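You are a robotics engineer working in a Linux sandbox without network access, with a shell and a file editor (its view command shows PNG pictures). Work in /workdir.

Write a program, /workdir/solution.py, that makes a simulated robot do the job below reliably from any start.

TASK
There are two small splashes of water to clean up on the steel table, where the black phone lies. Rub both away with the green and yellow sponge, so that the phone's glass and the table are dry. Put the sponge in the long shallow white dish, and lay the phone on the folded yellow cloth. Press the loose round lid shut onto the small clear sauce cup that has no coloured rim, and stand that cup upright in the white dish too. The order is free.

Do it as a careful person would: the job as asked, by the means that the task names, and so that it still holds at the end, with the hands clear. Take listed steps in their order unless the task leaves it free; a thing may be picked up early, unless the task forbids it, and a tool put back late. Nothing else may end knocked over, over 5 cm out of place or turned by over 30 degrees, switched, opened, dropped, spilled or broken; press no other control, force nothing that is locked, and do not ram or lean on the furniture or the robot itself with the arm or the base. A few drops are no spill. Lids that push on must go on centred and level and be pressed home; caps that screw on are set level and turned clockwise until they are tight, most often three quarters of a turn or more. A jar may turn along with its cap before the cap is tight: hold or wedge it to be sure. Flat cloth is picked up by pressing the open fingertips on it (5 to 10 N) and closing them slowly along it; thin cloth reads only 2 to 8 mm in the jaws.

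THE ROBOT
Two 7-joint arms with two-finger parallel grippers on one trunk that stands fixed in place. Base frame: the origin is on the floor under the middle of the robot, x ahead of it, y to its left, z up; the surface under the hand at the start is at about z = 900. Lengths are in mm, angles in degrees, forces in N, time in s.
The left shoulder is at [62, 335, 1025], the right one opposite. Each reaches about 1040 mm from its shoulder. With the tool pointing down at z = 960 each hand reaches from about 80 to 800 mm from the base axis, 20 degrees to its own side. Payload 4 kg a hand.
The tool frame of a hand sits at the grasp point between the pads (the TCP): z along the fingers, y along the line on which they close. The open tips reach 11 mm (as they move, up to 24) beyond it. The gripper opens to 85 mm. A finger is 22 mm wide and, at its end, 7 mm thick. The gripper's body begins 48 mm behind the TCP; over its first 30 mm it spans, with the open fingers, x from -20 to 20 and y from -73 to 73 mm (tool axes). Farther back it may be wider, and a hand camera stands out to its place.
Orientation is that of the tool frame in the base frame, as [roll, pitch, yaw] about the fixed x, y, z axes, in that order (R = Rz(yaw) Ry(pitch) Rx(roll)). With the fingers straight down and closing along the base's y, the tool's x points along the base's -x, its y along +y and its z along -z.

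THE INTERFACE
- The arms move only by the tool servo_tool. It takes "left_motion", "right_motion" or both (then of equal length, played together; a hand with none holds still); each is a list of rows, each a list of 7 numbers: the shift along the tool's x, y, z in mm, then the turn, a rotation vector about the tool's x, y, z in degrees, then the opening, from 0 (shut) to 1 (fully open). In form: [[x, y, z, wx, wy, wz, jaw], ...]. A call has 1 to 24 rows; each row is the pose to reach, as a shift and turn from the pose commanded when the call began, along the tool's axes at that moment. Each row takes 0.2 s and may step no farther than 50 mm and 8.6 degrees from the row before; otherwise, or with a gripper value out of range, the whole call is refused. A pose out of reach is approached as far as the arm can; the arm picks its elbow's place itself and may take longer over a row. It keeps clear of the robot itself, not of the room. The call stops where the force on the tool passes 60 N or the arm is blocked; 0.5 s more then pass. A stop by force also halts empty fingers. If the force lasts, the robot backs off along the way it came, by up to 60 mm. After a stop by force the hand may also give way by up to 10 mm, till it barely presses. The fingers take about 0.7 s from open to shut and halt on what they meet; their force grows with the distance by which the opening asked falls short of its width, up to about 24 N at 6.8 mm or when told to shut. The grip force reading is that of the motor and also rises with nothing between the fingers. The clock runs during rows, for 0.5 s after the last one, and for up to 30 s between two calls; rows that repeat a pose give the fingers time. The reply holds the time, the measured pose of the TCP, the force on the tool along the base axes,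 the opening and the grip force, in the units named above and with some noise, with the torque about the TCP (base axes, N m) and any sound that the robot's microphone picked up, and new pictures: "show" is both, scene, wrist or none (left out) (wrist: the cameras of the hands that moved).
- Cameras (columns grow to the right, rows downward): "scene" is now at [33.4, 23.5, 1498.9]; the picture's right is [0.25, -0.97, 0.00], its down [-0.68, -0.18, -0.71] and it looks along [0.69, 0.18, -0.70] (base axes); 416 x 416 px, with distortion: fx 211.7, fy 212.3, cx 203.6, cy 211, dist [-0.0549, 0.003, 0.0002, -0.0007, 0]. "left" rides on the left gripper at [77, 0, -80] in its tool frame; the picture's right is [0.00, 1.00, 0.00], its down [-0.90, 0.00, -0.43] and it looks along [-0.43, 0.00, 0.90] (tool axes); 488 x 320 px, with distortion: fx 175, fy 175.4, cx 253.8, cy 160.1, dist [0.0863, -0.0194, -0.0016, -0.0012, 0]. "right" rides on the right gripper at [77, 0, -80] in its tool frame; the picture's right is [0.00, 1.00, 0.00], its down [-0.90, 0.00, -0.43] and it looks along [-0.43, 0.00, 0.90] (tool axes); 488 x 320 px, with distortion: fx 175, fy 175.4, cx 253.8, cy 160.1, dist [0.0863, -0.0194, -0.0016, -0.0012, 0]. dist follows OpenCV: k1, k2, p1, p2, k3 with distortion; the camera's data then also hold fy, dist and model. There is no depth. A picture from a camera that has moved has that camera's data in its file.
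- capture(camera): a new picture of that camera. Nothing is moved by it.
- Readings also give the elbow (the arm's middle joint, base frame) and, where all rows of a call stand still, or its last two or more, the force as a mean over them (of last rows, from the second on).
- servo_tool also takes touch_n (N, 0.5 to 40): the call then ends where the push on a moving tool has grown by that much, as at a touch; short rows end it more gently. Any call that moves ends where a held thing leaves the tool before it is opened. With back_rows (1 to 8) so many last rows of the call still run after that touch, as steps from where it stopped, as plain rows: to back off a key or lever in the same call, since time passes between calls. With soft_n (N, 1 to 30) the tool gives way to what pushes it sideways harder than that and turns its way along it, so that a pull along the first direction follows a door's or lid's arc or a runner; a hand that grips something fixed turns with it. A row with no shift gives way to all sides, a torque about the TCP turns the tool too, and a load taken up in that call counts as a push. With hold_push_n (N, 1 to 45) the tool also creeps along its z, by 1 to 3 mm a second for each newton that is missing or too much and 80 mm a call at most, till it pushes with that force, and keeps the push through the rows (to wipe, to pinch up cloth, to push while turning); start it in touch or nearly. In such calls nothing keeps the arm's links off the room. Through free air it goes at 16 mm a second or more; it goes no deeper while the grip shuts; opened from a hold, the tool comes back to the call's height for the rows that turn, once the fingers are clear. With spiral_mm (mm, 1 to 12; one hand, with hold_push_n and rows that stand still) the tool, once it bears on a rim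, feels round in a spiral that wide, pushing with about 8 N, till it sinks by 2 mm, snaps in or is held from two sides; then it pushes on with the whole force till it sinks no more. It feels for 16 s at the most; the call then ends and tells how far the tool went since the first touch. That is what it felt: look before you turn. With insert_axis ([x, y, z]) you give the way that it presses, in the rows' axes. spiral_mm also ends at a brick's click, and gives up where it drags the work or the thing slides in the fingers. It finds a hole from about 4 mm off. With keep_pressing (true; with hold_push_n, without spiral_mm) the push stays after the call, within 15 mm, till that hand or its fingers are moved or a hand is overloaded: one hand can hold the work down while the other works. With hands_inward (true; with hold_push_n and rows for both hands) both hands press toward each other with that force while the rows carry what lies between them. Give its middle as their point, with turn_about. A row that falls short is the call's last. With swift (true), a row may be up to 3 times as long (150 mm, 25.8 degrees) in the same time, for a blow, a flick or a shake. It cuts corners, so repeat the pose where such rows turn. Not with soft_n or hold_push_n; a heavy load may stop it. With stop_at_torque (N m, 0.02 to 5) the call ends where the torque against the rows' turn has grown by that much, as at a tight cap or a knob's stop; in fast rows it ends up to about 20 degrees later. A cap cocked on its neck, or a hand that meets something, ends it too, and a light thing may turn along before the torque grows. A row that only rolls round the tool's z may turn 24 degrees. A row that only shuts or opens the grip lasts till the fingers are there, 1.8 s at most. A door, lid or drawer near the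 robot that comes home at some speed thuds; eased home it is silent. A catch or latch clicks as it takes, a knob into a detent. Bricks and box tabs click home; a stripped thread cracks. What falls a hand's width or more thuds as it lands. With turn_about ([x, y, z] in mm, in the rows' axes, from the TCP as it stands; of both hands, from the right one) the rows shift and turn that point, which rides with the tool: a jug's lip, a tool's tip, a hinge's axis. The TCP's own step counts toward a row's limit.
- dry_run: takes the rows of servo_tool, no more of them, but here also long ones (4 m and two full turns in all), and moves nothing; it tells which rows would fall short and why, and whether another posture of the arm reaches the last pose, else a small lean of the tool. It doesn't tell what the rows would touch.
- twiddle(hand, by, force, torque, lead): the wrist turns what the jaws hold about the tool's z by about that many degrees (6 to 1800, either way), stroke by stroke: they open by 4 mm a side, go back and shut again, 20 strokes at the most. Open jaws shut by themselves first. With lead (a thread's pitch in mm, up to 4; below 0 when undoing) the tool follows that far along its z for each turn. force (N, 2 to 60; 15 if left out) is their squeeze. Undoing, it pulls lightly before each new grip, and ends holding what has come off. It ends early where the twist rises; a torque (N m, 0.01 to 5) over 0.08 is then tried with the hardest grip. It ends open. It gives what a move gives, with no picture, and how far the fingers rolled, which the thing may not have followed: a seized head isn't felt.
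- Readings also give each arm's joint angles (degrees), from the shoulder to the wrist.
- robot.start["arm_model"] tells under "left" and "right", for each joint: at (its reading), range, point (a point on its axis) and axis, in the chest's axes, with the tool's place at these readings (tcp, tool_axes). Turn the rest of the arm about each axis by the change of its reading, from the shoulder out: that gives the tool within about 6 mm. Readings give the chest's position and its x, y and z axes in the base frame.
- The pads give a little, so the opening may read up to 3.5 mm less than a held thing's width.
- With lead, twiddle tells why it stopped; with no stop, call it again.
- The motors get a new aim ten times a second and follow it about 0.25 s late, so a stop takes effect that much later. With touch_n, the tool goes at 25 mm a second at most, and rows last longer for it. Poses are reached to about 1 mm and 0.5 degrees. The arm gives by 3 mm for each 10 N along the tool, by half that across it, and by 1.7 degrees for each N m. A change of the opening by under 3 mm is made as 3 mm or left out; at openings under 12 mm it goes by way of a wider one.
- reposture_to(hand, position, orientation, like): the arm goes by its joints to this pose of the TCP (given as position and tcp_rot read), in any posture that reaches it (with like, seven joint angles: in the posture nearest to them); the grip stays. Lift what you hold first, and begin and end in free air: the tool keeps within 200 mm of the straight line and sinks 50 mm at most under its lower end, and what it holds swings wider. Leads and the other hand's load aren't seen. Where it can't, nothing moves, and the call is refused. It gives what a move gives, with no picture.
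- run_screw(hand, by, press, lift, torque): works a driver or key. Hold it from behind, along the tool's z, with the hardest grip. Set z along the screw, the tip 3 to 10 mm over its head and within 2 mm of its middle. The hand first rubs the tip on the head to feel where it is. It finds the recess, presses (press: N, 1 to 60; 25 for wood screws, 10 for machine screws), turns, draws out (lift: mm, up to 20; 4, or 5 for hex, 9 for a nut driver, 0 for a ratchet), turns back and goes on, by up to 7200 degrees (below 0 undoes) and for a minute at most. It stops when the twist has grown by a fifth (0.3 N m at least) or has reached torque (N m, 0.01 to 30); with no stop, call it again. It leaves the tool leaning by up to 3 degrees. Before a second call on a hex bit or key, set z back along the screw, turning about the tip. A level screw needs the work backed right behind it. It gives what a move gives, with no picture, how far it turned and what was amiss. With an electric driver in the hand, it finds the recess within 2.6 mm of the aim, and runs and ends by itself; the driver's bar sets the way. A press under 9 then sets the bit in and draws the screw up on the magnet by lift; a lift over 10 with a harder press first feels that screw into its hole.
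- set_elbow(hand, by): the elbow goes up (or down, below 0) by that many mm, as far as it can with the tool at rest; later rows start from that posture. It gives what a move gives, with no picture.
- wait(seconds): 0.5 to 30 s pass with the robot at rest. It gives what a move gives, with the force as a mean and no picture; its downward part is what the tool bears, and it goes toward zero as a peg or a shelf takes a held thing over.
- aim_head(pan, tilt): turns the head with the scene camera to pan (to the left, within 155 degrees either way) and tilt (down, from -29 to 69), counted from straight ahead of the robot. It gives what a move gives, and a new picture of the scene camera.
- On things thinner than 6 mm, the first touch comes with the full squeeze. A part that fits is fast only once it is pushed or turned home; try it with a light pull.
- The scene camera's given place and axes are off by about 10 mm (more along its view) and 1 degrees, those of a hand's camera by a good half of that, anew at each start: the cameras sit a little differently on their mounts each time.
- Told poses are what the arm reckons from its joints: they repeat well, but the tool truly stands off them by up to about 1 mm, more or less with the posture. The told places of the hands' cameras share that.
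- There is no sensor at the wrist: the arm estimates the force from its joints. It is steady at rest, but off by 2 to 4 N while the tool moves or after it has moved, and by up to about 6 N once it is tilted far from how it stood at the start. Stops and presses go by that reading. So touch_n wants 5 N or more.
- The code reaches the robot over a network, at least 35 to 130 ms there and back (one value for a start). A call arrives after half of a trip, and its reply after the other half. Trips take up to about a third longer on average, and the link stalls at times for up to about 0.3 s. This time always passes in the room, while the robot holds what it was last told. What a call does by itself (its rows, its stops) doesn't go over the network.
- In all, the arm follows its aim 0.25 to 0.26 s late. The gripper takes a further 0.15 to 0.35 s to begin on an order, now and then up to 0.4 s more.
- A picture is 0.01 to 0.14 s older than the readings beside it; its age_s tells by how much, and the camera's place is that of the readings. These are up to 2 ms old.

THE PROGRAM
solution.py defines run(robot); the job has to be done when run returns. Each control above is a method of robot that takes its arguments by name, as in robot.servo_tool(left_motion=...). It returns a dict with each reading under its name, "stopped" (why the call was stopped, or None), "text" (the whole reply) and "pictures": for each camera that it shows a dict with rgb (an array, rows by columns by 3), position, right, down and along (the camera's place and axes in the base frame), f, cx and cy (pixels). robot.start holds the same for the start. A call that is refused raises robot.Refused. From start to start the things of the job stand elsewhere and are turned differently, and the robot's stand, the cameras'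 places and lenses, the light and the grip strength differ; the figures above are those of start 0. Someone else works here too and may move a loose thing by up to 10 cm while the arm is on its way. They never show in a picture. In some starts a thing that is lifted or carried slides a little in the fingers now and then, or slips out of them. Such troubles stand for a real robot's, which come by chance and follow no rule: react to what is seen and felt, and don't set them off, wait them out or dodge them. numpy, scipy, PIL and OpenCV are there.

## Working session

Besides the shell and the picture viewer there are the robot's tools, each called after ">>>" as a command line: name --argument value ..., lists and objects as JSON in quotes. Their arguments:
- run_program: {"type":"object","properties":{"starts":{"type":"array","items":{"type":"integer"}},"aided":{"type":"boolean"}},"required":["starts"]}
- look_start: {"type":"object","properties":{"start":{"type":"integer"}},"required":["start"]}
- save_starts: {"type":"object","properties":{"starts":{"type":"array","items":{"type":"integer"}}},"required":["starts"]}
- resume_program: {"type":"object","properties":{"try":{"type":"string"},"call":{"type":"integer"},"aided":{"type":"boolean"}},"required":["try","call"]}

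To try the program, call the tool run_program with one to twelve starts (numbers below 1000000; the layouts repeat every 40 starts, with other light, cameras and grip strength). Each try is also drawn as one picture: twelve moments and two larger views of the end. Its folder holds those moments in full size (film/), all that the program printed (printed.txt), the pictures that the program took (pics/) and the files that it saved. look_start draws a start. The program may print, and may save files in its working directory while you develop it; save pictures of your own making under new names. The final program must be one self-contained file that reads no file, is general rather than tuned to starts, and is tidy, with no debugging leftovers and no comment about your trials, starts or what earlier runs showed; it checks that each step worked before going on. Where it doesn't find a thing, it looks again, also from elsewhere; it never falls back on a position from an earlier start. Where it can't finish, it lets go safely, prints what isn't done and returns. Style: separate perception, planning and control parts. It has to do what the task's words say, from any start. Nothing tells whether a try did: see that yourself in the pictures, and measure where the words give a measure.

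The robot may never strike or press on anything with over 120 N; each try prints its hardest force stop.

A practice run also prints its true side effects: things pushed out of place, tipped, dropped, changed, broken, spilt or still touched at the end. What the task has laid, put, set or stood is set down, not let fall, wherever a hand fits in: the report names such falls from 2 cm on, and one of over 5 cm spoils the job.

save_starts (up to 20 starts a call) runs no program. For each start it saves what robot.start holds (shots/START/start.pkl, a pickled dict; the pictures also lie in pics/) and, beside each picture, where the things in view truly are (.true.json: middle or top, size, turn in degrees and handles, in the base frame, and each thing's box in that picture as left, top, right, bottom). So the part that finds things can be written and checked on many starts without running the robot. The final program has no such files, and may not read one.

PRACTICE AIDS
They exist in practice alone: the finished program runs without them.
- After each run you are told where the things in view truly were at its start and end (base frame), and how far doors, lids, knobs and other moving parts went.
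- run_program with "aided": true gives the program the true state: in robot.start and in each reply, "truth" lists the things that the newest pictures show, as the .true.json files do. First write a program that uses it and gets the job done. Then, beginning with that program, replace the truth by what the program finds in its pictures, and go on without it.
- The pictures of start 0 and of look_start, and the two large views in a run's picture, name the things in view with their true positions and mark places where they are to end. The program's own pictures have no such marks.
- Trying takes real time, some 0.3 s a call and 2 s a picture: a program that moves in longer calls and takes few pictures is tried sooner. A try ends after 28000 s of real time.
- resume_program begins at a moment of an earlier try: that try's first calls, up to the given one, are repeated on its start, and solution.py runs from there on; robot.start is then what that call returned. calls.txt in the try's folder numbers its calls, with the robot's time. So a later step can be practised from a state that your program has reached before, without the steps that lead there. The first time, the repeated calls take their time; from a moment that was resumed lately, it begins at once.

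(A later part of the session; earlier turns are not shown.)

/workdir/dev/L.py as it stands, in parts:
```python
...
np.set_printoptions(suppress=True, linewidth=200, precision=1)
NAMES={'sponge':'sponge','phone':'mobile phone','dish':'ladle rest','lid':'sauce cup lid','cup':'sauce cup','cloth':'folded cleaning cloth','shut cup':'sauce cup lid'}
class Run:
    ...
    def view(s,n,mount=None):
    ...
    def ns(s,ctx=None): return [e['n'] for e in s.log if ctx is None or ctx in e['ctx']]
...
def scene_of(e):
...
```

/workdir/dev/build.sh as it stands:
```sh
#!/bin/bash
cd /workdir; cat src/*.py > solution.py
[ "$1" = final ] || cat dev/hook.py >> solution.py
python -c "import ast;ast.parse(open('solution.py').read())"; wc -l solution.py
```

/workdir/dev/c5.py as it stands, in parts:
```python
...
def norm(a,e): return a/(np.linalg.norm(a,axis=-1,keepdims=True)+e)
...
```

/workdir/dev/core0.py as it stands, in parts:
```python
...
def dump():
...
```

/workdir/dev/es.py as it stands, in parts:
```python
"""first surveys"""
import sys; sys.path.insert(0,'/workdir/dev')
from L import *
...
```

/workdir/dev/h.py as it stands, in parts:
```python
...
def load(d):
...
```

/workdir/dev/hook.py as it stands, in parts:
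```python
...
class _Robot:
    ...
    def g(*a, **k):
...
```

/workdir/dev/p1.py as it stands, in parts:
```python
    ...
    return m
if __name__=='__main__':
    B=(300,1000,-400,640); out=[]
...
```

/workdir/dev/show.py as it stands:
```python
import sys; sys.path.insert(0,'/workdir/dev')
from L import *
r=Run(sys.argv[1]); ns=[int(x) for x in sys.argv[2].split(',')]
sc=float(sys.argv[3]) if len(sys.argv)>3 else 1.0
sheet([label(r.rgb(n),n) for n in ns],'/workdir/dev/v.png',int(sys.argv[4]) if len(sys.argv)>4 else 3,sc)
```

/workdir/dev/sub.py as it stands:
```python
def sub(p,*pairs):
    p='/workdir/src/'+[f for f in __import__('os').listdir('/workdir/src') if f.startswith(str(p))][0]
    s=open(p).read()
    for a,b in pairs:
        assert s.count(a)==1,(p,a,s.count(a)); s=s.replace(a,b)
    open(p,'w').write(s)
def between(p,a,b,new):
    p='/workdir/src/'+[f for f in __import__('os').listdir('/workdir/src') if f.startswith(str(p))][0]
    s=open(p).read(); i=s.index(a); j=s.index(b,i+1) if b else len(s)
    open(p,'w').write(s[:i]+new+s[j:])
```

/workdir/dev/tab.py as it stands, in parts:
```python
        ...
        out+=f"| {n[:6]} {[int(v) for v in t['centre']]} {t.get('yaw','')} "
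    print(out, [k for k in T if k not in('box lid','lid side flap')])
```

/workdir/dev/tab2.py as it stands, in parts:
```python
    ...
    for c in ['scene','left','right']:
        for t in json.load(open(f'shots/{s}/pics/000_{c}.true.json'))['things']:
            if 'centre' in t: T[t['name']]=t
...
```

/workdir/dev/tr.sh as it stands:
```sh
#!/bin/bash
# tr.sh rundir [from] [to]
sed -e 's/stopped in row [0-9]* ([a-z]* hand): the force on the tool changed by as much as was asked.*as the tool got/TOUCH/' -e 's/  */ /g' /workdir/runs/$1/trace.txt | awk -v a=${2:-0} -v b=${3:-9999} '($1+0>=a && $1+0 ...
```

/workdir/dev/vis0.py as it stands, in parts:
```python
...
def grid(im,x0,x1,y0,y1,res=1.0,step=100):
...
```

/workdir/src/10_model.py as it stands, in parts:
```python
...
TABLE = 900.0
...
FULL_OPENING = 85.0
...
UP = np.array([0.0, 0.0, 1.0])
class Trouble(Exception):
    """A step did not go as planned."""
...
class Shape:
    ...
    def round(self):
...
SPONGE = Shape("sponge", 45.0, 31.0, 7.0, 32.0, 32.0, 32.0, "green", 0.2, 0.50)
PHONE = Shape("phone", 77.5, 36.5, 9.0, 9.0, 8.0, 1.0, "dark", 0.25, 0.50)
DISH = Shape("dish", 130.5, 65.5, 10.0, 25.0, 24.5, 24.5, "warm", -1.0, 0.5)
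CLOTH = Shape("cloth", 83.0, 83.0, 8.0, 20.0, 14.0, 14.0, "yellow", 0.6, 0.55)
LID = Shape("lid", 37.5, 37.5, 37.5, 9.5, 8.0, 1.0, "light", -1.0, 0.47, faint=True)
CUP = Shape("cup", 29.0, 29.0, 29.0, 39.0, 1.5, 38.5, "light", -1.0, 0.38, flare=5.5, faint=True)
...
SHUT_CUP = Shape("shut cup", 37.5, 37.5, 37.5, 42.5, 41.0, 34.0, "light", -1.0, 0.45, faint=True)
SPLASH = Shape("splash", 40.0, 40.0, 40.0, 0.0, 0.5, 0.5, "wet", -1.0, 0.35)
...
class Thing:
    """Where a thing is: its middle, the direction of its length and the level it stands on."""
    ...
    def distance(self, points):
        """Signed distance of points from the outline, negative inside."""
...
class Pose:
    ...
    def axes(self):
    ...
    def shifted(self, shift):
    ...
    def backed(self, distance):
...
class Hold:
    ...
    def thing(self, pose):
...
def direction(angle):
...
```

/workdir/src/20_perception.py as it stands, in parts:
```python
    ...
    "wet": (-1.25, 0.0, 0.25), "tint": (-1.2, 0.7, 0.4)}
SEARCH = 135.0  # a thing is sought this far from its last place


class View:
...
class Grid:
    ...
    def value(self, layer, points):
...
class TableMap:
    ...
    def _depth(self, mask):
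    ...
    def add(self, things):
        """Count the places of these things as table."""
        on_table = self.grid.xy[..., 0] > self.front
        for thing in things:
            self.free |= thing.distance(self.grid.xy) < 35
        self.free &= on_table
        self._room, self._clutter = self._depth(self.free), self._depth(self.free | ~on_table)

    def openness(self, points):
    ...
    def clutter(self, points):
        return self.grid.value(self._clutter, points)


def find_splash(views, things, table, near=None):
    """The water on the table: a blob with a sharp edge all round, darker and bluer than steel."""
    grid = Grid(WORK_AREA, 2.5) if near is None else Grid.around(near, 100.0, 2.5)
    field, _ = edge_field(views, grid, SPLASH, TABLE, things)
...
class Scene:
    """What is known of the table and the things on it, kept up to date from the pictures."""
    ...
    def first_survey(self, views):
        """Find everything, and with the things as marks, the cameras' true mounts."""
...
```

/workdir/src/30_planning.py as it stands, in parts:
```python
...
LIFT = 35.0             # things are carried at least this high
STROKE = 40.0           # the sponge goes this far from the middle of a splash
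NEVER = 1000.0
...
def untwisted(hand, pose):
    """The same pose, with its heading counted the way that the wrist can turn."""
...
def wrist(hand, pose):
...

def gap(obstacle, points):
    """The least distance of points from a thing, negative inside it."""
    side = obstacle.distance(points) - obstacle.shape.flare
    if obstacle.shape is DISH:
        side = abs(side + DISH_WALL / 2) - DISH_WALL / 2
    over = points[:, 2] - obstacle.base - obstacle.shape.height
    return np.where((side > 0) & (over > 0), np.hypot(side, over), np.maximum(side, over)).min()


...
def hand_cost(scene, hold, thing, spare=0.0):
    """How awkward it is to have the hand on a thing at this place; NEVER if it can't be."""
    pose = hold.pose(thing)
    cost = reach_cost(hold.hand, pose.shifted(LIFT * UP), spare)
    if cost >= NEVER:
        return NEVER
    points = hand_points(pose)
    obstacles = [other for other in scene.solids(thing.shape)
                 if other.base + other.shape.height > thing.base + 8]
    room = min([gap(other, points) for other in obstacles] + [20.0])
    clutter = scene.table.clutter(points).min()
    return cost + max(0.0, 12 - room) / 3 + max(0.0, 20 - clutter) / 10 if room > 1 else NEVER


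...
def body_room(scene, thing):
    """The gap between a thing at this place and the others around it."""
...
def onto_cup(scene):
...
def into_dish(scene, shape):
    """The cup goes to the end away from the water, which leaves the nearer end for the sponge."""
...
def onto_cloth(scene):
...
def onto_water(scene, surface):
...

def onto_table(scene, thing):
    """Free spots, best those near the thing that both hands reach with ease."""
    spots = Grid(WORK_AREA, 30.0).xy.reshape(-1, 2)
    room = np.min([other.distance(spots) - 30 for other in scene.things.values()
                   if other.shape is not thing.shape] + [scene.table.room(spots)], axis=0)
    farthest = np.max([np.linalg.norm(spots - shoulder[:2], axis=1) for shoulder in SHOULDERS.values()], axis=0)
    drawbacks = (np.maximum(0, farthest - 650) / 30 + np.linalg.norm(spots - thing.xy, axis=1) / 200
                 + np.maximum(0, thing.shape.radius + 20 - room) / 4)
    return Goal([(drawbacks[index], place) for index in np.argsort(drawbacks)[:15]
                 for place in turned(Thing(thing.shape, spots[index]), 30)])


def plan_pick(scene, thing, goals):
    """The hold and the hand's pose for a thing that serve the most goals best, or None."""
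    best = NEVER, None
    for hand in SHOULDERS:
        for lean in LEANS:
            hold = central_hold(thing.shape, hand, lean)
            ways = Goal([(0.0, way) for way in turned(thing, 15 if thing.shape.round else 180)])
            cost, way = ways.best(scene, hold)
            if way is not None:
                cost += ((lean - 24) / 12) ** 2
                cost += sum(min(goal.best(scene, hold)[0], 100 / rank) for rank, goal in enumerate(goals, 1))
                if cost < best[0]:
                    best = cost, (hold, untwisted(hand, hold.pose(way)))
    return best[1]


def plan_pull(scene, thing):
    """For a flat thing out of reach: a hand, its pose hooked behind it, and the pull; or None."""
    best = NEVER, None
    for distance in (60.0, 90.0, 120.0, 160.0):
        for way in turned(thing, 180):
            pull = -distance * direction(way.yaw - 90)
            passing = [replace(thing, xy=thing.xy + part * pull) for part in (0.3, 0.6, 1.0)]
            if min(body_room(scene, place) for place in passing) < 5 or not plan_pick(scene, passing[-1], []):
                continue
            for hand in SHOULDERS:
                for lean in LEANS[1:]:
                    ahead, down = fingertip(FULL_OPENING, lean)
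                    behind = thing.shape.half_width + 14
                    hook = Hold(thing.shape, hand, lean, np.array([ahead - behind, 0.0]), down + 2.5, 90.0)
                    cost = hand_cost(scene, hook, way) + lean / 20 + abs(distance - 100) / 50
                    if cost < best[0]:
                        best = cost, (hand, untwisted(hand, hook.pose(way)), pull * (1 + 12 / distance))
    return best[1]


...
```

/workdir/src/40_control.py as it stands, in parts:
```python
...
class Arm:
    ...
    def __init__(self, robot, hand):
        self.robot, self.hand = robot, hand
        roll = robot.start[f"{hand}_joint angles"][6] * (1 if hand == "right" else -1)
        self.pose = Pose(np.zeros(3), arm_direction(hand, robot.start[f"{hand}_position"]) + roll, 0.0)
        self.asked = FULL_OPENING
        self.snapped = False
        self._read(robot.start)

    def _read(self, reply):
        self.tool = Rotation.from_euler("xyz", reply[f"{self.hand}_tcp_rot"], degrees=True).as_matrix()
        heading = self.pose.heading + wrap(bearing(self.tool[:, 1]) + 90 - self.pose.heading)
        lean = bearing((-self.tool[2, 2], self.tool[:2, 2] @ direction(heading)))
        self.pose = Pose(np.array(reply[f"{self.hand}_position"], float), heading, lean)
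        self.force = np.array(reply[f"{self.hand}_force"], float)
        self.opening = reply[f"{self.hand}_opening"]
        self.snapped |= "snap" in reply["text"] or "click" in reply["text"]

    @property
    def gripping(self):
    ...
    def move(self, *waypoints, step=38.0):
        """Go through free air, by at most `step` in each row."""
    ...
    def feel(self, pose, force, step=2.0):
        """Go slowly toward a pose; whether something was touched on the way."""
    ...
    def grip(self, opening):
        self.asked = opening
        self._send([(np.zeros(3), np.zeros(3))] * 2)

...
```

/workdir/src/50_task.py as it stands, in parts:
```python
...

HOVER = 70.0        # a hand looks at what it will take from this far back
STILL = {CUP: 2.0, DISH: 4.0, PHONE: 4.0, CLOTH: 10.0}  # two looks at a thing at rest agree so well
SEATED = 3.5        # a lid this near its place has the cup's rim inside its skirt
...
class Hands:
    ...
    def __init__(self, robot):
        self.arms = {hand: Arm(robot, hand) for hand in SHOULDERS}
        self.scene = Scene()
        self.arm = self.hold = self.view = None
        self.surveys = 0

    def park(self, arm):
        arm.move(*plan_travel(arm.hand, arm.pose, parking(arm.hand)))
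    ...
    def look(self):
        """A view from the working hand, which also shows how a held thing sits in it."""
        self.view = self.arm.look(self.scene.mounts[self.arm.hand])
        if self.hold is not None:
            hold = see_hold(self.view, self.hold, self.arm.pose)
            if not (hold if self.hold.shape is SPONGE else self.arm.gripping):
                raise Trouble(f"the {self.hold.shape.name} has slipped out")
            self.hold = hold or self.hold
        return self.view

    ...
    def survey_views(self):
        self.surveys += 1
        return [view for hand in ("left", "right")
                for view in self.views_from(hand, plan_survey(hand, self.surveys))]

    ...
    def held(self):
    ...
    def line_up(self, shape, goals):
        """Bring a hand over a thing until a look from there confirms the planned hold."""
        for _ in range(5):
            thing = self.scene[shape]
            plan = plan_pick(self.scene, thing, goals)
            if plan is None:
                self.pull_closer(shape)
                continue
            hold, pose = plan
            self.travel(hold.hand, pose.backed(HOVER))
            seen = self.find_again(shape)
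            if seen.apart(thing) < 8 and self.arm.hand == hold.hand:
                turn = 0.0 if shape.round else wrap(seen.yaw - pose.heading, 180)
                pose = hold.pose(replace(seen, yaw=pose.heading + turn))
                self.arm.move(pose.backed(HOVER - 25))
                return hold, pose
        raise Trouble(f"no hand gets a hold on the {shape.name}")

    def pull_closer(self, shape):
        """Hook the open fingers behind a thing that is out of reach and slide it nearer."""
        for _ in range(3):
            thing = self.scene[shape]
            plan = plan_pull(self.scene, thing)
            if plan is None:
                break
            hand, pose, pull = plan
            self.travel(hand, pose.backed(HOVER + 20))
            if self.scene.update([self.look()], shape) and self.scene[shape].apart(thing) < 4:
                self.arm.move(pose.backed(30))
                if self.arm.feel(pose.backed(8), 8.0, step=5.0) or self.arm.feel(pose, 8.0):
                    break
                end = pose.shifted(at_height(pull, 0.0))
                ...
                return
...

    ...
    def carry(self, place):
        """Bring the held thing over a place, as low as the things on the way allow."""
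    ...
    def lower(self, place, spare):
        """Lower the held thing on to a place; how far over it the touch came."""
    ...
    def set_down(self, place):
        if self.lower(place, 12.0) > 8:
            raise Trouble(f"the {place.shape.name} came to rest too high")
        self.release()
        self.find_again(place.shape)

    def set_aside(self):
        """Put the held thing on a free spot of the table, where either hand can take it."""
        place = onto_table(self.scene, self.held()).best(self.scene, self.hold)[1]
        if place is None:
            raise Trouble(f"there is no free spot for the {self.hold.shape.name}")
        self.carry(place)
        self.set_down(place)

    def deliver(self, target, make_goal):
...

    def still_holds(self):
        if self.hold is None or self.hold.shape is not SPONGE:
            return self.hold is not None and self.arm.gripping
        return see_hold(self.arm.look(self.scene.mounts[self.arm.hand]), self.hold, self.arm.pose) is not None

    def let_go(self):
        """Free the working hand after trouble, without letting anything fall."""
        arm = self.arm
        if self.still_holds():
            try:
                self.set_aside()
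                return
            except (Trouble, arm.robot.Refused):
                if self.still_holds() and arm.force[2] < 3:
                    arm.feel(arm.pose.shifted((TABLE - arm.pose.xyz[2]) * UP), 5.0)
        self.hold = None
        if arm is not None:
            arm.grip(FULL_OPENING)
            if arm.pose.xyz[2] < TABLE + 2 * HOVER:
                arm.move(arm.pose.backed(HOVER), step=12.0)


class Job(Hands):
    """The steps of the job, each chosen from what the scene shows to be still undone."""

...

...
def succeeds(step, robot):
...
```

```bash
cd /workdir && python - <<'EOF'
import sys; sys.path.insert(0,'dev')
from sub import *
sub(20,('''        self._room, self._clutter = self._depth(self.free), self._depth(self.free | ~on_table)
''','''        clutter = on_table & ~self.free
        self._room, self._clutter = self._depth(self.free), self._depth(~clutter)
        self._height = np.minimum(2.5 * self._depth(clutter), CLUTTER_HEIGHT)
'''),
('''        return self.grid.value(self._clutter, points)
''','''        return self.grid.value(self._clutter, points)

    def headroom(self, points):
        """Height of points over the clutter, which is taken to rise steeply from its border."""
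        return points[:, 2] - TABLE - self.grid.value(self._height, points)
'''),
('''SEARCH = 135.0  # a thing is sought this far from its last place
''','''SEARCH = 135.0          # a thing is sought this far from its last place
CLUTTER_HEIGHT = 200.0  # how tall unknown things are taken to be
'''))
sub(30,('''def gap(obstacle''','''def wrist_points(pose):
    """Points on the underside of the hand's rear and of the wrist."""
    return pose.xyz + np.array([(*(-55 * direction(angle)), -back) for angle in (-70, 0, 70)
                                for back in range(130, 300, 40)]) @ pose.axes.T


def gap(obstacle'''),
('''    if cost >= NEVER:
        return NEVER
    points''','''    if cost >= NEVER or scene.table.headroom(wrist_points(pose.backed(HOVER / 2))).min() < 0:
        return NEVER
    points'''),
('''STROKE = 40.0 ''','''HOVER = 70.0            # a hand looks at what it will take from this far back
STROKE = 40.0 '''),
('''    """The hold and the hand's pose for a thing that serve the most goals best, or None."""
    best = NEVER, None
''','''    """The cost of the pick that serves the most goals best, with its hold and pose; else None."""
    best = NEVER, None
'''),
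('''                    best = cost, (hold, untwisted(hand, hold.pose(way)))
    return best[1]
''','''                    best = cost, (hold, untwisted(hand, hold.pose(way)))
    return best
'''),
('def plan_pull(scene, thing):','def plan_pull(scene, thing, goals):'),
('''            if min(body_room(scene, place) for place in passing) < 5 or not plan_pick(scene, passing[-1], []):
                continue
''','''            if min(body_room(scene, place) for place in passing) < 5:
                continue
            pick_cost, _ = plan_pick(scene, passing[-1], goals)
'''),
('cost = hand_cost(scene, hook, way) + lean','cost = pick_cost + hand_cost(scene, hook, way) + lean'))
sub(50,('''HOVER = 70.0        # a hand looks at what it will take from this far back
''',''),
('''            plan = plan_pick(self.scene, thing, goals)
''','''            _, plan = plan_pick(self.scene, thing, goals)
'''),('self.pull_closer(shape)','self.pull_closer(shape, goals)'),('def pull_closer(self, shape):','def pull_closer(self, shape, goals):'),
('plan_pull(self.scene, thing)','plan_pull(self.scene, thing, goals)'))
EOF
cat > dev/pl.py <<'EOF'
"""planner over the 40 layouts, with the table map of one run shifted"""
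import sys,json,copy; sys.path.insert(0,'/workdir/dev')
from L import *
if not os.path.exists('/tmp/free.pkl'):
    r=Run('018_start27'); V=[r.view(n) for n in r.ns()[:10]]; sc=Scene(); sc.first_survey(V); sc.table.add([scene_of(r.log[-1])[SPLASH]]); pickle.dump(sc.table,open('/tmp/free.pkl','wb'))
T0=pickle.load(open('/tmp/free.pkl','rb'))
def layout(s):
    T={}; flap=None
    for c in ['scene','left','right']:
        for t in json.load(open(f'shots/{s}/pics/000_{c}.true.json'))['things']:
            if 'centre' in t: T[t['name']]=t
            if t['name']=='lid side flap' and t['centre'][2]==933: flap=np.array(t['centre'][:2])-[640,-332]
    if flap is None: flap=np.round((np.array(T['mobile phone']['centre'][:2])-[800,-194])/50)*50
    sc=Scene()
    for sh in (SPONGE,PHONE,DISH,CLOTH,CUP):
        t=T[NAMES[sh.name]]; sc.things[sh]=Thing(sh,np.array(t['centre'][:2]),(t.get('yaw') or 25.*s)+90)
    sc.things[LID]=Thing(LID,flap+[830,-20]); sc.things[SPLASH]=Thing(SPLASH,flap+[562,-153])
    tb=sc.table=copy.copy(T0); tb.free=ndimage.shift(T0.free,flap/2.5,order=0,mode='nearest'); tb.front=T0.front+flap[0]; tb.add(sc.things.values())
    return sc
def job(sc,shape,goals,out):
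    for k in range(4):
        G=goals(); cost,plan=plan_pick(sc,sc[shape],G)
        if plan is None:
            p=plan_pull(sc,sc[shape],G)
            if p is None: out.append('FAIL'); return None
            sc.things[shape]=replace(sc[shape],xy=sc[shape].xy+p[2]*(1-12/np.linalg.norm(p[2]))); out.append(f'pull{np.linalg.norm(p[2]):.0f}'); continue
        hold,pose=plan; out.append(f'{hold.hand[0]}{hold.lean:.0f}/{pose.heading:.0f}({cost:.0f})'); th=sc.things.pop(shape)
        pl=[g.best(sc,hold)[1] for g in G]
        if all(p is not None for p in pl): return pl[-1]
        if len(G)>1: 
            left=[g for g,p in zip(G,pl) if p is None or g is G[-1]]; goals=lambda left=left: left
        sc.things[shape]=onto_table(sc,th).best(sc,hold)[1]; out.append('aside')
        if sc.things[shape] is None: out.append('NOSPOT'); return None
    out.append('LOOP')
if __name__=='__main__':
  for s in range(int(sys.argv[1]),40,2):
    sc=layout(s); out=[f'{s:2d}']
    job(sc,LID,lambda:[onto_cup(sc)],out); sc.things[SHUT_CUP]=replace(sc.things.pop(CUP),shape=SHUT_CUP); out.append('|')
    sc.things[SHUT_CUP]=job(sc,SHUT_CUP,lambda:[into_dish(sc,SHUT_CUP)],out); out.append('|')
    sc.things[SPONGE]=job(sc,SPONGE,lambda:[onto_water(sc,sc[PHONE]),onto_water(sc,sc[SPLASH]),into_dish(sc,SPONGE)],out); out.append('|')
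    job(sc,PHONE,lambda:[onto_cloth(sc)],out); print(*out,flush=True)
EOF
python -c "
import sys;sys.argv=['x'];sys.path.insert(0,'dev');import pl"; python dev/pl.py 0 >/tmp/a.txt 2>&1 & python dev/pl.py 1 >/tmp/b.txt 2>&1; wait; sort -n /tmp/a.txt /tmp/b.txt
```

```text
 0 r36/15(1) | l26/-27(0) | r31/90(2) | pull132 l36/-71(2)
 1 l26/-30(0) | l26/-29(0) | l36/-65(4) | r31/26(0)
 2 r36/15(1) | r26/26(0) | r31/-40(2) | r36/26(2)
 3 r26/15(0) | r26/3(0) | r26/-15(2) | r31/26(1)
 4 r31/15(1) | r26/25(0) | r26/10(2) | r36/26(2)
 5 r31/15(0) | l26/-31(0) | r26/35(1) | r36/26(1)
 6 r36/15(1) | l26/-30(0) | r41/60(6) | r41/26(3)
 7 r31/30(0) | l26/-35(0) | r26/85(2) | r36/26(1)
 8 r26/15(0) | l26/-47(0) | r26/110(2) | r31/26(1)
 9 r31/30(0) | l26/-29(0) | r26/-45(2) | r36/89(3)
10 r36/15(1) | l26/-25(0) | r31/-20(2) | r41/26(3)
11 r31/30(0) | l26/-45(0) | r41/5(5) | r31/26(1)
12 r26/15(0) | r26/21(0) | r26/30(1) | r31/26(1)
13 r31/30(0) | l26/-30(0) | r26/55(2) | r36/26(1)
14 l26/-30(0) | l26/-23(0) | r26/80(1) | r36/26(2)
15 r26/15(0) | l26/-31(0) | r26/105(3) | r31/26(1)
16 r26/15(0) | l26/-32(0) | r26/130(2) | r26/26(0)
17 r26/30(0) | l26/-30(0) | r26/-25(3) | r36/26(1)
18 r31/30(0) | l26/-28(0) | r20/-0(3) | r31/26(0)
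19 r26/15(0) | l26/-33(0) | r12/25(2) | r26/26(0)
20 r26/15(0) | l26/-36(0) | r31/50(2) | r31/26(1)
21 l26/-30(0) | l26/-35(0) | r26/75(3) | r36/26(1)
22 r31/30(0) | l26/-42(0) | r36/100(5) | r36/26(1)
23 l26/-30(0) | l26/-28(0) | r26/125(3) | r41/26(3)
24 r26/15(0) | l26/-37(0) | r26/150(3) | r26/26(0)
25 r31/30(0) | l26/-25(0) | r31/-5(3) | r36/26(1)
26 l26/-30(0) | l26/-29(0) | r26/20(3) | r36/26(2)
27 r36/15(1) | l26/-28(0) | r31/45(3) | pull172 l36/-89(2)
28 r31/15(1) | l26/-37(0) | r26/70(2) | r36/26(2)
29 r31/30(0) | l26/-32(0) | r26/95(2) | r31/26(1)
30 l26/-30(0) | l26/-37(0) | l36/-60(3) | r36/89(4)
31 l26/-30(0) | r26/30(0) | r26/145(3) | r31/26(0)
32 r31/30(0) | l26/-25(0) | r26/-10(2) | r26/26(0)
33 r36/15(1) | l26/-35(0) | r26/15(3) | r36/26(2)
34 l26/-30(0) | l26/-35(0) | r41/40(4) | r41/26(3)
35 r31/30(0) | l26/-33(0) | r41/65(4) | r31/26(1)
36 r31/30(0) | l26/-30(0) | r26/90(2) | r36/26(1)
37 l26/-30(0) | l26/-42(0) | r26/115(2) | r26/93(3)
38 l26/-30(0) | l26/-41(0) | l36/-40(2) | r31/74(2)
39 r31/30(0) | l26/-39(0) | r26/-15(3) | r31/26(1)
```

```bash
cd /workdir && python - <<'EOF'
import sys; sys.path.insert(0,'dev')
from sub import *
sub(40,('''        self.snapped = False
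        self._read(robot.start)''','''        self.snapped = self.lost_hold = False
        self._read(robot.start)'''),
('''"click" in reply["text"]
''','''"click" in reply["text"]
        self.lost_hold |= "left the tool" in reply["text"]
'''),
('''        self.asked = opening
''','''        self.asked, self.lost_hold = opening, False
'''))
sub(50,('''            if not (hold if self.hold.shape is SPONGE else self.arm.gripping):
''','''            if not self.still_holds() or (hold is None and self.hold.shape is SPONGE):
'''),
('''        place = onto_table(self.scene, self.held()).best(self.scene, self.hold)[1]
        if place is None:
            raise Trouble(f"there is no free spot for the {self.hold.shape.name}")
        self.carry(place)
        self.set_down(place)
''','''        place = onto_table(self.scene, self.held(), self.blocked).best(self.scene, self.hold)[1]
        if place is None:
            raise Trouble(f"there is no free spot for the {self.hold.shape.name}")
        self.carry(place)
        self.set_down(place)
'''),
('''        if self.lower(place, 12.0) > 8:
''','''        if self.lower(place, 12.0) > 8:
            self.blocked.append(place)
'''),
('''        self.surveys = 0
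''','''        self.surveys = 0
        self.blocked = []  # places where something unknown was in the way
'''),
('''        self.surveys += 1
''','''        self.surveys += 1
        self.blocked.clear()
'''))
between(50,'    def still_holds(self):','class Job(','''    def still_holds(self):
        """Whether the hand has its thing yet; the soft sponge can't be told by the opening."""
        return (self.hold is not None and not self.arm.lost_hold
                and (self.arm.gripping or self.hold.shape is SPONGE))

    def let_go(self):
        """Free the working hand after trouble, without letting anything fall."""
        arm = self.arm
        for _ in range(3):
            if self.still_holds():
                succeeds(self.set_aside, arm.robot)
        if self.still_holds() and arm.force[2] < 3:
            arm.feel(arm.pose.shifted((TABLE - arm.pose.xyz[2]) * UP), 5.0)
        self.hold = None
        if arm is not None and arm.asked < FULL_OPENING:
            arm.grip(FULL_OPENING)
        if arm is not None and arm.pose.xyz[2] < TABLE + HOVER:
            arm.move(arm.pose.backed(HOVER), step=12.0)


''')
sub(30,('def onto_table(scene, thing):','def onto_table(scene, thing, blocked=()):'),
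('''    room = np.min([other.distance(spots) - 30 for other in scene.things.values()
                   if other.shape is not thing.shape] + [scene.table.room(spots)], axis=0)
''','''    others = [other for other in scene.things.values() if other.shape is not thing.shape] + list(blocked)
    room = np.min([other.distance(spots) - 30 for other in others] + [scene.table.room(spots)], axis=0)
'''))
EOF
dev/build.sh
```

```text
1604 solution.py
```

>>> run_program --starts '[0,11,38,27,3,22]' --aided true

```text
start 0: the program ran to its end; ended at 339 s after 200 calls; force stops 0; side effects: none; picture: runs/019_start0/film.png
truly, at the start (base frame, mm): sponge middle [489.0, 93.0, 916.0]; ladle rest top [548.0, 311.0, 904.0], turned 27.0 degrees; sauce cup middle [674.0, -34.0, 920.0], turned 93.0 degrees; ladle rest middle [548.0, 311.0, 912.0], turned 27.0 degrees; mobile phone middle [781.0, -188.0, 904.0], turned 19.0 degrees; folded cleaning cloth middle [780.0, 155.0, 910.0], turned -90.0 degrees; lid side flap middle [640.0, -332.0, 933.0], turned to 15.7 degrees (shut 104.0, open 0.0); box lid middle [615.0, -444.0, 916.0], turned to 7.8 degrees (shut 98.0, open 0.0); fried-chicken box middle [699.0, -465.0, 987.0], turned 80.0 degrees
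truly, at the end (base frame, mm): sponge middle [570.0, 257.0, 920.0]; ladle rest top [548.0, 311.0, 904.0], turned 27.0 degrees; sauce cup middle [522.0, 363.0, 924.0], turned 135.0 degrees; ladle rest middle [548.0, 311.0, 912.0], turned 27.0 degrees; mobile phone middle [777.0, 158.0, 925.0], turned 77.0 degrees; folded cleaning cloth middle [780.0, 155.0, 910.0], turned -90.0 degrees; lid side flap middle [515.0, -527.0, 965.0], turned to 99.4 degrees (shut 104.0, open 0.0); box lid middle [529.0, -618.0, 961.0], turned to 98.4 degrees (shut 98.0, open 0.0); sauce cup lid middle [522.0, 363.0, 942.0], turned -32.0 degrees; fried-chicken box middle [558.0, -606.0, 959.0], turned -67.0 degrees; box lid middle [615.0, -444.0, 916.0], turned to 7.8 degrees (shut 98.0, open 0.0); lid side flap middle [600.0, -559.0, 908.0], turned to 1.3 degrees (shut 104.0, open 0.0); box lid middle [638.0, -492.0, 916.0], turned to 9.8 degrees (shut 98.0, open 0.0); fried-chicken box middle [699.0, -465.0, 987.0], turned 80.0 degrees; lid side flap middle [640.0, -332.0, 933.0], turned to 15.7 degrees (shut 104.0, open 0.0); fried-chicken box middle [704.0, -550.0, 982.0], turned 54.0 degrees
truly, parts that move: lid side flap turns from 104 (shut) to 0 (open) degrees: 15.7 at the start, 1.3 to 15.7 on the way, 1.3 at the end; box lid turns from 98 (shut) to 0 (open) degrees: 7.8 at the start, 1.5 to 7.8 on the way, 1.5 at the end; box lid turns from 98 (shut) to 0 (open) degrees: 98.4 at the start, 98.4 to 98.4 on the way, 98.4 at the end; box lid turns from 98 (shut) to 0 (open) degrees: 7.8 at the start, 7.8 to 7.8 on the way, 7.8 at the end; lid side flap turns from 104 (shut) to 0 (open) degrees: 15.7 at the start, 15.7 to 15.7 on the way, 15.7 at the end; box lid turns from 98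 (shut) to 0 (open) degrees: 9.8 at the start, 9.8 to 9.8 on the way, 9.8 at the end; lid side flap turns from 104 (shut) to 0 (open) degrees: 1.3 at the start, 1.3 to 1.3 on the way, 1.3 at the end; lid side flap turns from 104 (shut) to 0 (open) degrees: 3.6 at the start, 3.6 to 3.6 on the way, 3.6 at the end

start 11: the program ran to its end; ended at 346 s after 196 calls; force stops 0; side effects: none; picture: runs/019_start11/film.png
truly, at the start (base frame, mm): sponge middle [542.0, -28.0, 916.0]; ladle rest top [580.0, 417.0, 904.0], turned -179.0 degrees; sauce cup middle [650.0, -20.0, 920.0], turned -90.0 degrees; ladle rest middle [580.0, 417.0, 912.0], turned -179.0 degrees; mobile phone middle [750.0, -194.0, 904.0], turned -64.0 degrees; folded cleaning cloth middle [725.0, 136.0, 910.0], turned -72.0 degrees; lid side flap middle [590.0, -332.0, 933.0], turned to 15.7 degrees (shut 104.0, open 0.0)
truly, at the end (base frame, mm): sponge middle [581.0, 359.0, 920.0]; ladle rest top [580.0, 417.0, 904.0], turned -179.0 degrees; sauce cup middle [579.0, 476.0, 924.0], turned -28.0 degrees; ladle rest middle [580.0, 417.0, 912.0], turned -179.0 degrees; mobile phone middle [722.0, 138.0, 925.0], turned -55.0 degrees; folded cleaning cloth middle [725.0, 136.0, 910.0], turned -72.0 degrees; box lid middle [479.0, -618.0, 961.0], turned to 98.4 degrees (shut 98.0, open 0.0); fried-chicken box middle [508.0, -606.0, 959.0], turned -67.0 degrees; sauce cup lid middle [579.0, 476.0, 942.0], turned -30.0 degrees; box lid middle [565.0, -444.0, 916.0], turned to 7.8 degrees (shut 98.0, open 0.0); lid side flap middle [550.0, -559.0, 908.0], turned to 1.3 degrees (shut 104.0, open 0.0); box lid middle [588.0, -492.0, 916.0], turned to 9.8 degrees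 (shut 98.0, open 0.0); fried-chicken box middle [649.0, -465.0, 987.0], turned 80.0 degrees; fried-chicken box middle [654.0, -550.0, 982.0], turned 54.0 degrees; lid side flap middle [590.0, -332.0, 933.0], turned to 15.7 degrees (shut 104.0, open 0.0)
truly, parts that move: lid side flap turns from 104 (shut) to 0 (open) degrees: 15.7 at the start, 15.7 to 15.7 on the way, 15.7 at the end; box lid turns from 98 (shut) to 0 (open) degrees: 98.4 at the start, 98.4 to 98.4 on the way, 98.4 at the end; box lid turns from 98 (shut) to 0 (open) degrees: 7.8 at the start, 7.8 to 7.8 on the way, 7.8 at the end; lid side flap turns from 104 (shut) to 0 (open) degrees: 15.7 at the start, 15.7 to 15.7 on the way, 15.7 at the end; box lid turns from 98 (shut) to 0 (open) degrees: 9.8 at the start, 9.8 to 9.8 on the way, 9.8 at the end; lid side flap turns from 104 (shut) to 0 (open) degrees: 1.3 at the start, 1.3 to 1.3 on the way, 1.3 at the end; lid side flap turns from 104 (shut) to 0 (open) degrees: 3.6 at the start, 3.6 to 3.6 on the way, 3.6 at the end; lid side flap turns from 101 (shut) to 0 (open) degrees: -0 at the start, -0 to -0 on the way, -0 at the end

start 38: the program ran to its end; ended at 437 s after 238 calls; force stops 0; side effects: none; picture: runs/019_start38/film.png
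truly, at the start (base frame, mm): sponge middle [485.0, 42.0, 916.0]; ladle rest top [485.0, 481.0, 904.0], turned 164.0 degrees; sauce cup middle [366.0, 32.0, 920.0], turned -86.0 degrees; ladle rest middle [485.0, 481.0, 912.0], turned 164.0 degrees; mobile phone middle [696.0, -163.0, 904.0], turned 164.0 degrees; folded cleaning cloth middle [647.0, 215.0, 910.0], turned 75.0 degrees; lid side flap middle [540.0, -282.0, 933.0], turned to 15.7 degrees (shut 104.0, open 0.0); box lid middle [515.0, -394.0, 916.0], turned to 7.8 degrees (shut 98.0, open 0.0); fried-chicken box middle [599.0, -415.0, 987.0], turned 80.0 degrees; lid side flap middle [774.0, 325.0, 1016.0], turned to -0.0 degrees (shut 101.0, open 0.0); rice meal box middle [685.0, 445.0, 929.0], turned -88.0 degrees
truly, at the end (base frame, mm): sponge middle [468.0, 423.0, 920.0]; ladle rest top [485.0, 481.0, 904.0], turned 164.0 degrees; sauce cup middle [501.0, 536.0, 924.0], turned -72.0 degrees; ladle rest middle [485.0, 481.0, 912.0], turned 164.0 degrees; mobile phone middle [648.0, 219.0, 925.0], turned 134.0 degrees; folded cleaning cloth middle [647.0, 215.0, 910.0], turned 75.0 degrees; box lid middle [429.0, -568.0, 961.0], turned to 98.4 degrees (shut 98.0, open 0.0); fried-chicken box middle [458.0, -556.0, 959.0], turned -67.0 degrees; sauce cup lid middle [501.0, 536.0, 942.0], turned -64.0 degrees; lid side flap middle [500.0, -509.0, 908.0], turned to 1.3 degrees (shut 104.0, open 0.0); box lid middle [515.0, -394.0, 916.0], turned to 7.8 degrees (shut 98.0, open 0.0); fried-chicken box middle [604.0, -500.0, 982.0], turned 54.0 degrees; fried-chicken box middle [599.0, -415.0, 987.0], turned 80.0 degrees; box lid middle [538.0, -442.0, 916.0], turned to 9.8 degrees (shut 98.0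, open 0.0); lid side flap middle [540.0, -282.0, 933.0], turned to 15.7 degrees (shut 104.0, open 0.0); fried-chicken box middle [665.0, -621.0, 995.0], turned 7.0 degrees
truly, parts that move: lid side flap turns from 104 (shut) to 0 (open) degrees: 15.7 at the start, 15.7 to 15.7 on the way, 15.7 at the end; box lid turns from 98 (shut) to 0 (open) degrees: 7.8 at the start, 1.5 to 98.4 on the way, 7.8 at the end; lid side flap turns from 101 (shut) to 0 (open) degrees: -0 at the start, -0 to -0 on the way, -0 at the end; lid side flap turns from 104 (shut) to 0 (open) degrees: 15.7 at the start, 1.3 to 15.7 on the way, 1.3 at the end; corner tab turns from 89 (shut) to 0 (open) degrees: 0 at the start, 0 to 0 on the way, 0 at the end; corner tab turns from 88 (shut) to 0 (open) degrees: 0 at the start, 0 to 0 on the way, 0 at the end; box lid turns from 98 (shut) to 0 (open) degrees: 98.4 at the start, 98.4 to 98.4 on the way, 98.4 at the end; box lid turns from 98 (shut) to 0 (open) degrees: 7.8 at the start, 7.8 to 7.8 on the way, 7.8 at the end
Trouble: the fingers met something on their way to the phone.

start 27: the program ran to its end; ended at 404 s after 229 calls; force stops 0; side effects: none; picture: runs/019_start27/film.png
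truly, at the start (base frame, mm): sponge middle [600.0, 46.0, 916.0]; ladle rest top [501.0, 358.0, 904.0], turned -172.0 degrees; sauce cup middle [724.0, -43.0, 920.0], turned 17.0 degrees; ladle rest middle [501.0, 358.0, 912.0], turned -172.0 degrees; mobile phone middle [801.0, -206.0, 904.0], turned -179.0 degrees; folded cleaning cloth middle [788.0, 146.0, 910.0], turned -176.0 degrees; lid side flap middle [640.0, -332.0, 933.0], turned to 15.7 degrees (shut 104.0, open 0.0)
truly, at the end (base frame, mm): sponge middle [503.0, 302.0, 920.0]; ladle rest top [501.0, 358.0, 904.0], turned -172.0 degrees; sauce cup middle [493.0, 412.0, 924.0], turned 56.0 degrees; ladle rest middle [501.0, 358.0, 912.0], turned -172.0 degrees; mobile phone middle [788.0, 143.0, 925.0], turned -103.0 degrees; folded cleaning cloth middle [788.0, 145.0, 910.0], turned -176.0 degrees; lid side flap middle [515.0, -527.0, 965.0], turned to 99.4 degrees (shut 104.0, open 0.0); sauce cup lid middle [493.0, 412.0, 942.0], turned -37.0 degrees; box lid middle [529.0, -618.0, 961.0], turned to 98.4 degrees (shut 98.0, open 0.0); fried-chicken box middle [558.0, -606.0, 959.0], turned -67.0 degrees; box lid middle [615.0, -444.0, 916.0], turned to 7.8 degrees (shut 98.0, open 0.0); lid side flap middle [600.0, -559.0, 908.0], turned to 1.3 degrees (shut 104.0, open 0.0); box lid middle [638.0, -492.0, 916.0], turned to 9.8 degrees (shut 98.0, open 0.0); fried-chicken box middle [699.0, -465.0, 987.0], turned 80.0 degrees; lid side flap middle [640.0, -332.0, 933.0], turned to 15.7 degrees (shut 104.0, open 0.0); fried-chicken box middle [704.0, -550.0, 982.0], turned 54.0 degrees
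truly, parts that move: lid side flap turns from 104 (shut) to 0 (open) degrees: 15.7 at the start, 1.3 to 15.7 on the way, 1.3 at the end; box lid turns from 98 (shut) to 0 (open) degrees: 98.4 at the start, 98.4 to 98.4 on the way, 98.4 at the end; box lid turns from 98 (shut) to 0 (open) degrees: 7.8 at the start, 7.8 to 7.8 on the way, 7.8 at the end; lid side flap turns from 104 (shut) to 0 (open) degrees: 15.7 at the start, 15.7 to 15.7 on the way, 15.7 at the end; lid side flap turns from 104 (shut) to 0 (open) degrees: 1.3 at the start, 1.3 to 1.3 on the way, 1.3 at the end; box lid turns from 98 (shut) to 0 (open) degrees: 9.8 at the start, 9.8 to 9.8 on the way, 9.8 at the end; corner tab turns from 89 (shut) to 0 (open) degrees: 0 at the start, 0 to 0 on the way, 0 at the end; corner tab turns from 88 (shut) to 0 (open) degrees: 0 at the start, 0 to 0 on the way, 0 at the end
Trouble: the left arm did not arrive (stopped in row 5 (left hand): the held thing left the tool; the commanded pose is now the measured one).

start 3: the program ran to its end; ended at 445 s after 264 calls; force stops 0; side effects: none; picture: runs/019_start3/film.png
truly, at the start (base frame, mm): sponge middle [457.0, -74.0, 916.0]; ladle rest top [521.0, 157.0, 904.0], turned -10.0 degrees; sauce cup middle [611.0, -239.0, 920.0], turned 93.0 degrees; ladle rest middle [521.0, 157.0, 912.0], turned -10.0 degrees; mobile phone middle [750.0, -244.0, 904.0], turned -64.0 degrees; folded cleaning cloth middle [730.0, 105.0, 910.0], turned -90.0 degrees; lid side flap middle [824.0, 225.0, 1016.0], turned to -0.0 degrees (shut 101.0, open 0.0); lid side flap middle [590.0, -382.0, 933.0], turned to 15.7 degrees (shut 104.0, open 0.0); rice meal box middle [735.0, 345.0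, 929.0], turned -88.0 degrees; sauce cup lid middle [780.0, -70.0, 905.0], turned -90.0 degrees; box lid middle [821.0, 348.0, 1025.0], turned to -8.0 degrees (shut 97.0, open 0.0)
truly, at the end (base frame, mm): sponge middle [507.0, 100.0, 920.0]; ladle rest top [521.0, 157.0, 904.0], turned -10.0 degrees; sauce cup middle [531.0, 214.0, 924.0], turned 126.0 degrees; ladle rest middle [521.0, 157.0, 912.0], turned -10.0 degrees; mobile phone middle [735.0, 102.0, 925.0], turned -59.0 degrees; folded cleaning cloth middle [730.0, 105.0, 910.0], turned -90.0 degrees; box lid middle [479.0, -668.0, 961.0], turned to 98.4 degrees (shut 98.0, open 0.0); fried-chicken box middle [508.0, -656.0, 959.0], turned -67.0 degrees; box lid middle [565.0, -494.0, 916.0], turned to 7.8 degrees (shut 98.0, open 0.0); lid side flap middle [590.0, -382.0, 933.0], turned to 15.7 degrees (shut 104.0, open 0.0); lid side flap middle [550.0, -609.0, 908.0], turned to 1.3 degrees (shut 104.0, open 0.0); fried-chicken box middle [649.0, -515.0, 987.0], turned 80.0 degrees; box lid middle [588.0, -542.0, 916.0], turned to 9.8 degrees (shut 98.0, open 0.0); fried-chicken box middle [654.0, -600.0, 982.0], turned 54.0 degrees; sauce cup lid middle [531.0, 214.0, 942.0], turned -83.0 degrees; corner tab middle [668.0, 519.0, 901.0], turned to 0.0 degrees (shut 88.0, open 0.0)
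truly, parts that move: lid side flap turns from 101 (shut) to 0 (open) degrees: -0 at the start, -0 to -0 on the way, -0 at the end; lid side flap turns from 104 (shut) to 0 (open) degrees: 15.7 at the start, 15.7 to 15.7 on the way, 15.7 at the end; box lid turns from 97 (shut) to 0 (open) degrees: -8 at the start, -8 to -8 on the way, -8 at the end; lid side flap turns from 104 (shut) to 0 (open) degrees: 15.7 at the start, 15.7 to 15.7 on the way, 15.7 at the end; corner tab turns from 89 (shut) to 0 (open) degrees: 0 at the start, 0 to 0 on the way, 0 at the end; corner tab turns from 88 (shut) to 0 (open) degrees: 0 at the start, 0 to 0 on the way, 0 at the end; box lid turns from 98 (shut) to 0 (open) degrees: 98.4 at the start, 98.4 to 98.4 on the way, 98.4 at the end; box lid turns from 98 (shut) to 0 (open) degrees: 7.8 at the start, 7.8 to 7.8 on the way, 7.8 at the end
Trouble: the cloth is not where it was.

start 22: the program ran to its end; ended at 334 s after 200 calls; force stops 0; side effects: none; picture: runs/019_start22/film.png
truly, at the start (base frame, mm): sponge middle [476.0, 43.0, 916.0]; ladle rest top [481.0, 417.0, 904.0], turned -159.0 degrees; sauce cup middle [610.0, -93.0, 920.0], turned -102.0 degrees; ladle rest middle [481.0, 417.0, 912.0], turned -159.0 degrees; mobile phone middle [750.0, -194.0, 904.0], turned -64.0 degrees; folded cleaning cloth middle [730.0, 155.0, 910.0], turned -90.0 degrees; lid side flap middle [590.0, -332.0, 933.0], turned to 15.7 degrees (shut 104.0, open 0.0)
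truly, at the end (base frame, mm): sponge middle [494.0, 360.0, 920.0]; ladle rest top [481.0, 417.0, 904.0], turned -159.0 degrees; sauce cup middle [461.0, 471.0, 924.0], turned -36.0 degrees; ladle rest middle [481.0, 417.0, 912.0], turned -159.0 degrees; mobile phone middle [731.0, 151.0, 925.0], turned -60.0 degrees; folded cleaning cloth middle [730.0, 155.0, 910.0], turned -90.0 degrees; sauce cup lid middle [461.0, 471.0, 942.0], turned -26.0 degrees; box lid middle [479.0, -618.0, 961.0], turned to 98.4 degrees (shut 98.0, open 0.0); fried-chicken box middle [508.0, -606.0, 959.0], turned -67.0 degrees; box lid middle [565.0, -444.0, 916.0], turned to 7.8 degrees (shut 98.0, open 0.0); lid side flap middle [550.0, -559.0, 908.0], turned to 1.3 degrees (shut 104.0, open 0.0); box lid middle [588.0, -492.0, 916.0], turned to 9.8 degrees (shut 98.0, open 0.0); fried-chicken box middle [649.0, -465.0, 987.0], turned 80.0 degrees; fried-chicken box middle [654.0, -550.0, 982.0], turned 54.0 degrees; lid side flap middle [590.0, -332.0, 933.0], turned to 15.7 degrees (shut 104.0, open 0.0)
truly, parts that move: lid side flap turns from 104 (shut) to 0 (open) degrees: 15.7 at the start, 1.3 to 15.7 on the way, 1.3 at the end; box lid turns from 98 (shut) to 0 (open) degrees: 98.4 at the start, 98.4 to 98.4 on the way, 98.4 at the end; box lid turns from 98 (shut) to 0 (open) degrees: 7.8 at the start, 7.8 to 7.8 on the way, 7.8 at the end; lid side flap turns from 104 (shut) to 0 (open) degrees: 15.7 at the start, 15.7 to 15.7 on the way, 15.7 at the end; box lid turns from 98 (shut) to 0 (open) degrees: 9.8 at the start, 9.8 to 9.8 on the way, 9.8 at the end; lid side flap turns from 104 (shut) to 0 (open) degrees: 1.3 at the start, 1.3 to 1.3 on the way, 1.3 at the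 end; lid side flap turns from 104 (shut) to 0 (open) degrees: 3.6 at the start, 3.6 to 3.6 on the way, 3.6 at the end; box lid turns from 97 (shut) to 0 (open) degrees: -8 at the start, -8 to -8 on the way, -8 at the end
```

```bash
cd /workdir; cat > dev/ctx.sh <<'EOF'
#!/bin/bash
# ctx.sh run before after : the trace around each trouble
for n in $(grep '!!' /workdir/runs/$1/trace.txt | awk '{print $1}'); do /workdir/dev/tr.sh $1 $((n-${2:-8})) $((n+${3:-1})) 135; echo ---; done
EOF
chmod +x dev/ctx.sh; dev/ctx.sh 019_start38 8 3; dev/ctx.sh 019_start27 6 1; dev/ctx.sh 019_start3 20 0 | grep -v 'see_hold'; grep -h wetness runs/019_*/trace.txt | awk '{printf "%s %s; ", $5,$6}'
```

```text
165 314.2 match -> phone [ 697.2 -163. ] yaw 74 base 900.0 s=0.94 err [ 1.2 -0. ] z 904.0 tilt 0
165 314.2 wetness -> phone 0.22
165 314.2 pick phone 
166 317.0 truth moved mobile phone [696.0, -163.0, 904.0] -> [692.0, -161.0, 905.0] 0
167 317.0 truth moved mobile phone [692.0, -161.0, 905.0] -> [678.0, -152.0, 904.0] 0
167 317.0 match -> phone [ 696. -162.2] yaw 74 base 900.0 s=0.95 err [ 18. -10.2] z 904.0 tilt 0
168 318.1 truth moved mobile phone [678.0, -152.0, 904.0] -> [631.0, -121.0, 904.0] 0
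168 318.1 line_up -> right lean 31.0 heading 74 stretch 612
169 320.4 . r [ 695. -166. 925.8] F [-4.1 -1.8 -0.6] w 85.1 
170 322.1 . r [ 696.2 -163.7 923.4] F [-2.9 -1.8 2.5] w 85.1 TOUCH 
170 322.1 !! Trouble('the fingers met something on their way to the phone')
170 322.1 take_stock
170 322.1 let_go
---
189 334.6 truth moved mobile phone [642.0, -209.0, 904.0] -> [642.0, -208.0, 938.0] 0
190 334.6 see_hold -> off [20.8 2.6] turn 0.3 w 74.0 phone [ 645.7 -229.4] yaw -89 base 934.5 s=1.00 err [ 3.7 -21.4] z 938.0 tilt 0
190 334.6 bring cloth 
191 338.6 truth moved mobile phone [642.0, -208.0, 938.0] -> [706.0, 145.0, 939.0] 0
192 338.6 see_hold -> off [1.8 1.7] turn 0.9 w 74.0 phone [709.3 147.4] yaw -13 base 935.7 s=1.00 err [3.3 2.4] z 939.0 tilt 0
192 338.6 match -> cloth [790.1 147.5] yaw 4 base 900.0 s=0.91 err [2.1 1.5] z 910.0 tilt 0
193 340.6 truth moved mobile phone [706.0, 145.0, 939.0] -> [788.0, 143.0, 925.0] 0
193 340.6 . l [788.3 146.9 955.6] F [-0.7 -2.1 1.1] w 60.5 stopped in row 5 (left hand): the held thing left the tool; the commanded po
193 340.6 !! Trouble('the left arm did not arrive (stopped in row 5 (left hand): the held thing left the tool; the commanded pose is no
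193 340.6 take_stock
193 340.6 let_go
---
171 307.7 . r [ 749.7 -244.3 918.1] F [-0.8 1.3 -0.6] w 85.2 
174 310.6 truth moved mobile phone [750.0, -244.0, 905.0] -> [750.0, -244.0, 941.0] 0
175 310.6 bring cloth 
176 314.3 truth moved mobile phone [750.0, -244.0, 940.0] -> [676.0, 80.0, 939.0] 0
177 314.3 match -> cloth [735.6 100.5] yaw -1 base 900.0 s=0.89 err [ 5.6 -4.5] z 910.0 tilt 0
178 315.4 truth moved mobile phone [675.0, 80.0, 939.0] -> [683.0, 71.0, 940.0] 0
179 315.4 match -> cloth [726.3 100.4] yaw 0 base 900.0 s=0.89 err [-3.7 -4.6] z 910.0 tilt 0
180 316.6 truth moved mobile phone [683.0, 72.0, 940.0] -> [675.0, 69.0, 940.0] 0
181 316.6 match -> cloth [731. 110.9] yaw -0 base 900.0 s=0.91 err [1. 5.9] z 910.0 tilt 0
182 317.5 truth moved mobile phone [675.0, 70.0, 940.0] -> [679.0, 82.0, 940.0] 0
183 317.5 match -> cloth [726.4 100.5] yaw 1 base 900.0 s=0.91 err [-3.6 -4.5] z 910.0 tilt 0
184 318.7 truth moved mobile phone [679.0, 82.0, 940.0] -> [674.0, 71.0, 939.0] 0
185 318.7 match -> cloth [732.9 110. ] yaw 0 base 900.0 s=0.91 err [2.9 5. ] z 910.0 tilt 0
186 319.7 truth moved mobile phone [674.0, 71.0, 939.0] -> [681.0, 80.0, 940.0] 0
187 319.7 match -> cloth [730. 99.1] yaw -0 base 900.0 s=0.90 err [-0. -5.9] z 910.0 tilt 0
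188 320.9 truth moved mobile phone [681.0, 80.0, 940.0] -> [679.0, 70.0, 941.0] 0
189 320.9 match -> cloth [726.2 107.6] yaw 2 base 900.0 s=0.90 err [-3.8 2.6] z 910.0 tilt 0
190 322.1 truth moved mobile phone [679.0, 70.0, 940.0] -> [674.0, 78.0, 939.0] 0
191 322.1 match -> cloth [734.8 110.1] yaw 0 base 900.0 s=0.88 err [4.8 5.1] z 910.0 tilt 0
191 322.1 !! Trouble('the cloth is not where it was')
191 322.1 take_stock
191 322.1 let_go
191 322.1 set_aside
---
splash 0.31; phone 0.00; splash 0.61; phone 0.30; splash 0.43; phone 0.19; splash 0.22; phone 0.03; splash 0.48; phone 0.38; splash 0.66; phone 0.38; splash 0.44; phone 0.22; splash 0.36; phone 0.14; 
```

```bash
cd /workdir && python dev/show.py 019_start27 190,192 1.3; grep -h 'see_hold.*phone' runs/01[89]_*/trace.txt | awk '{print $(NF-5),$(NF-4)}' | tr -d '[]' | awk '{d=sqrt($1*$1+$2*$2); printf "%.0f ", d}'
```

```text
2 1 1 1 0 1 1 1 2 1 2 1 1 0 1 2 3 2 3 1 1 1 1 3 3 3 2 1 2 2 1 1 2 1 1 1 1 1 1 0 1 2 0 0 1 0 22 4 1 1 1 1 1 1 1 0 0 1 1 1 2 1 1 
```

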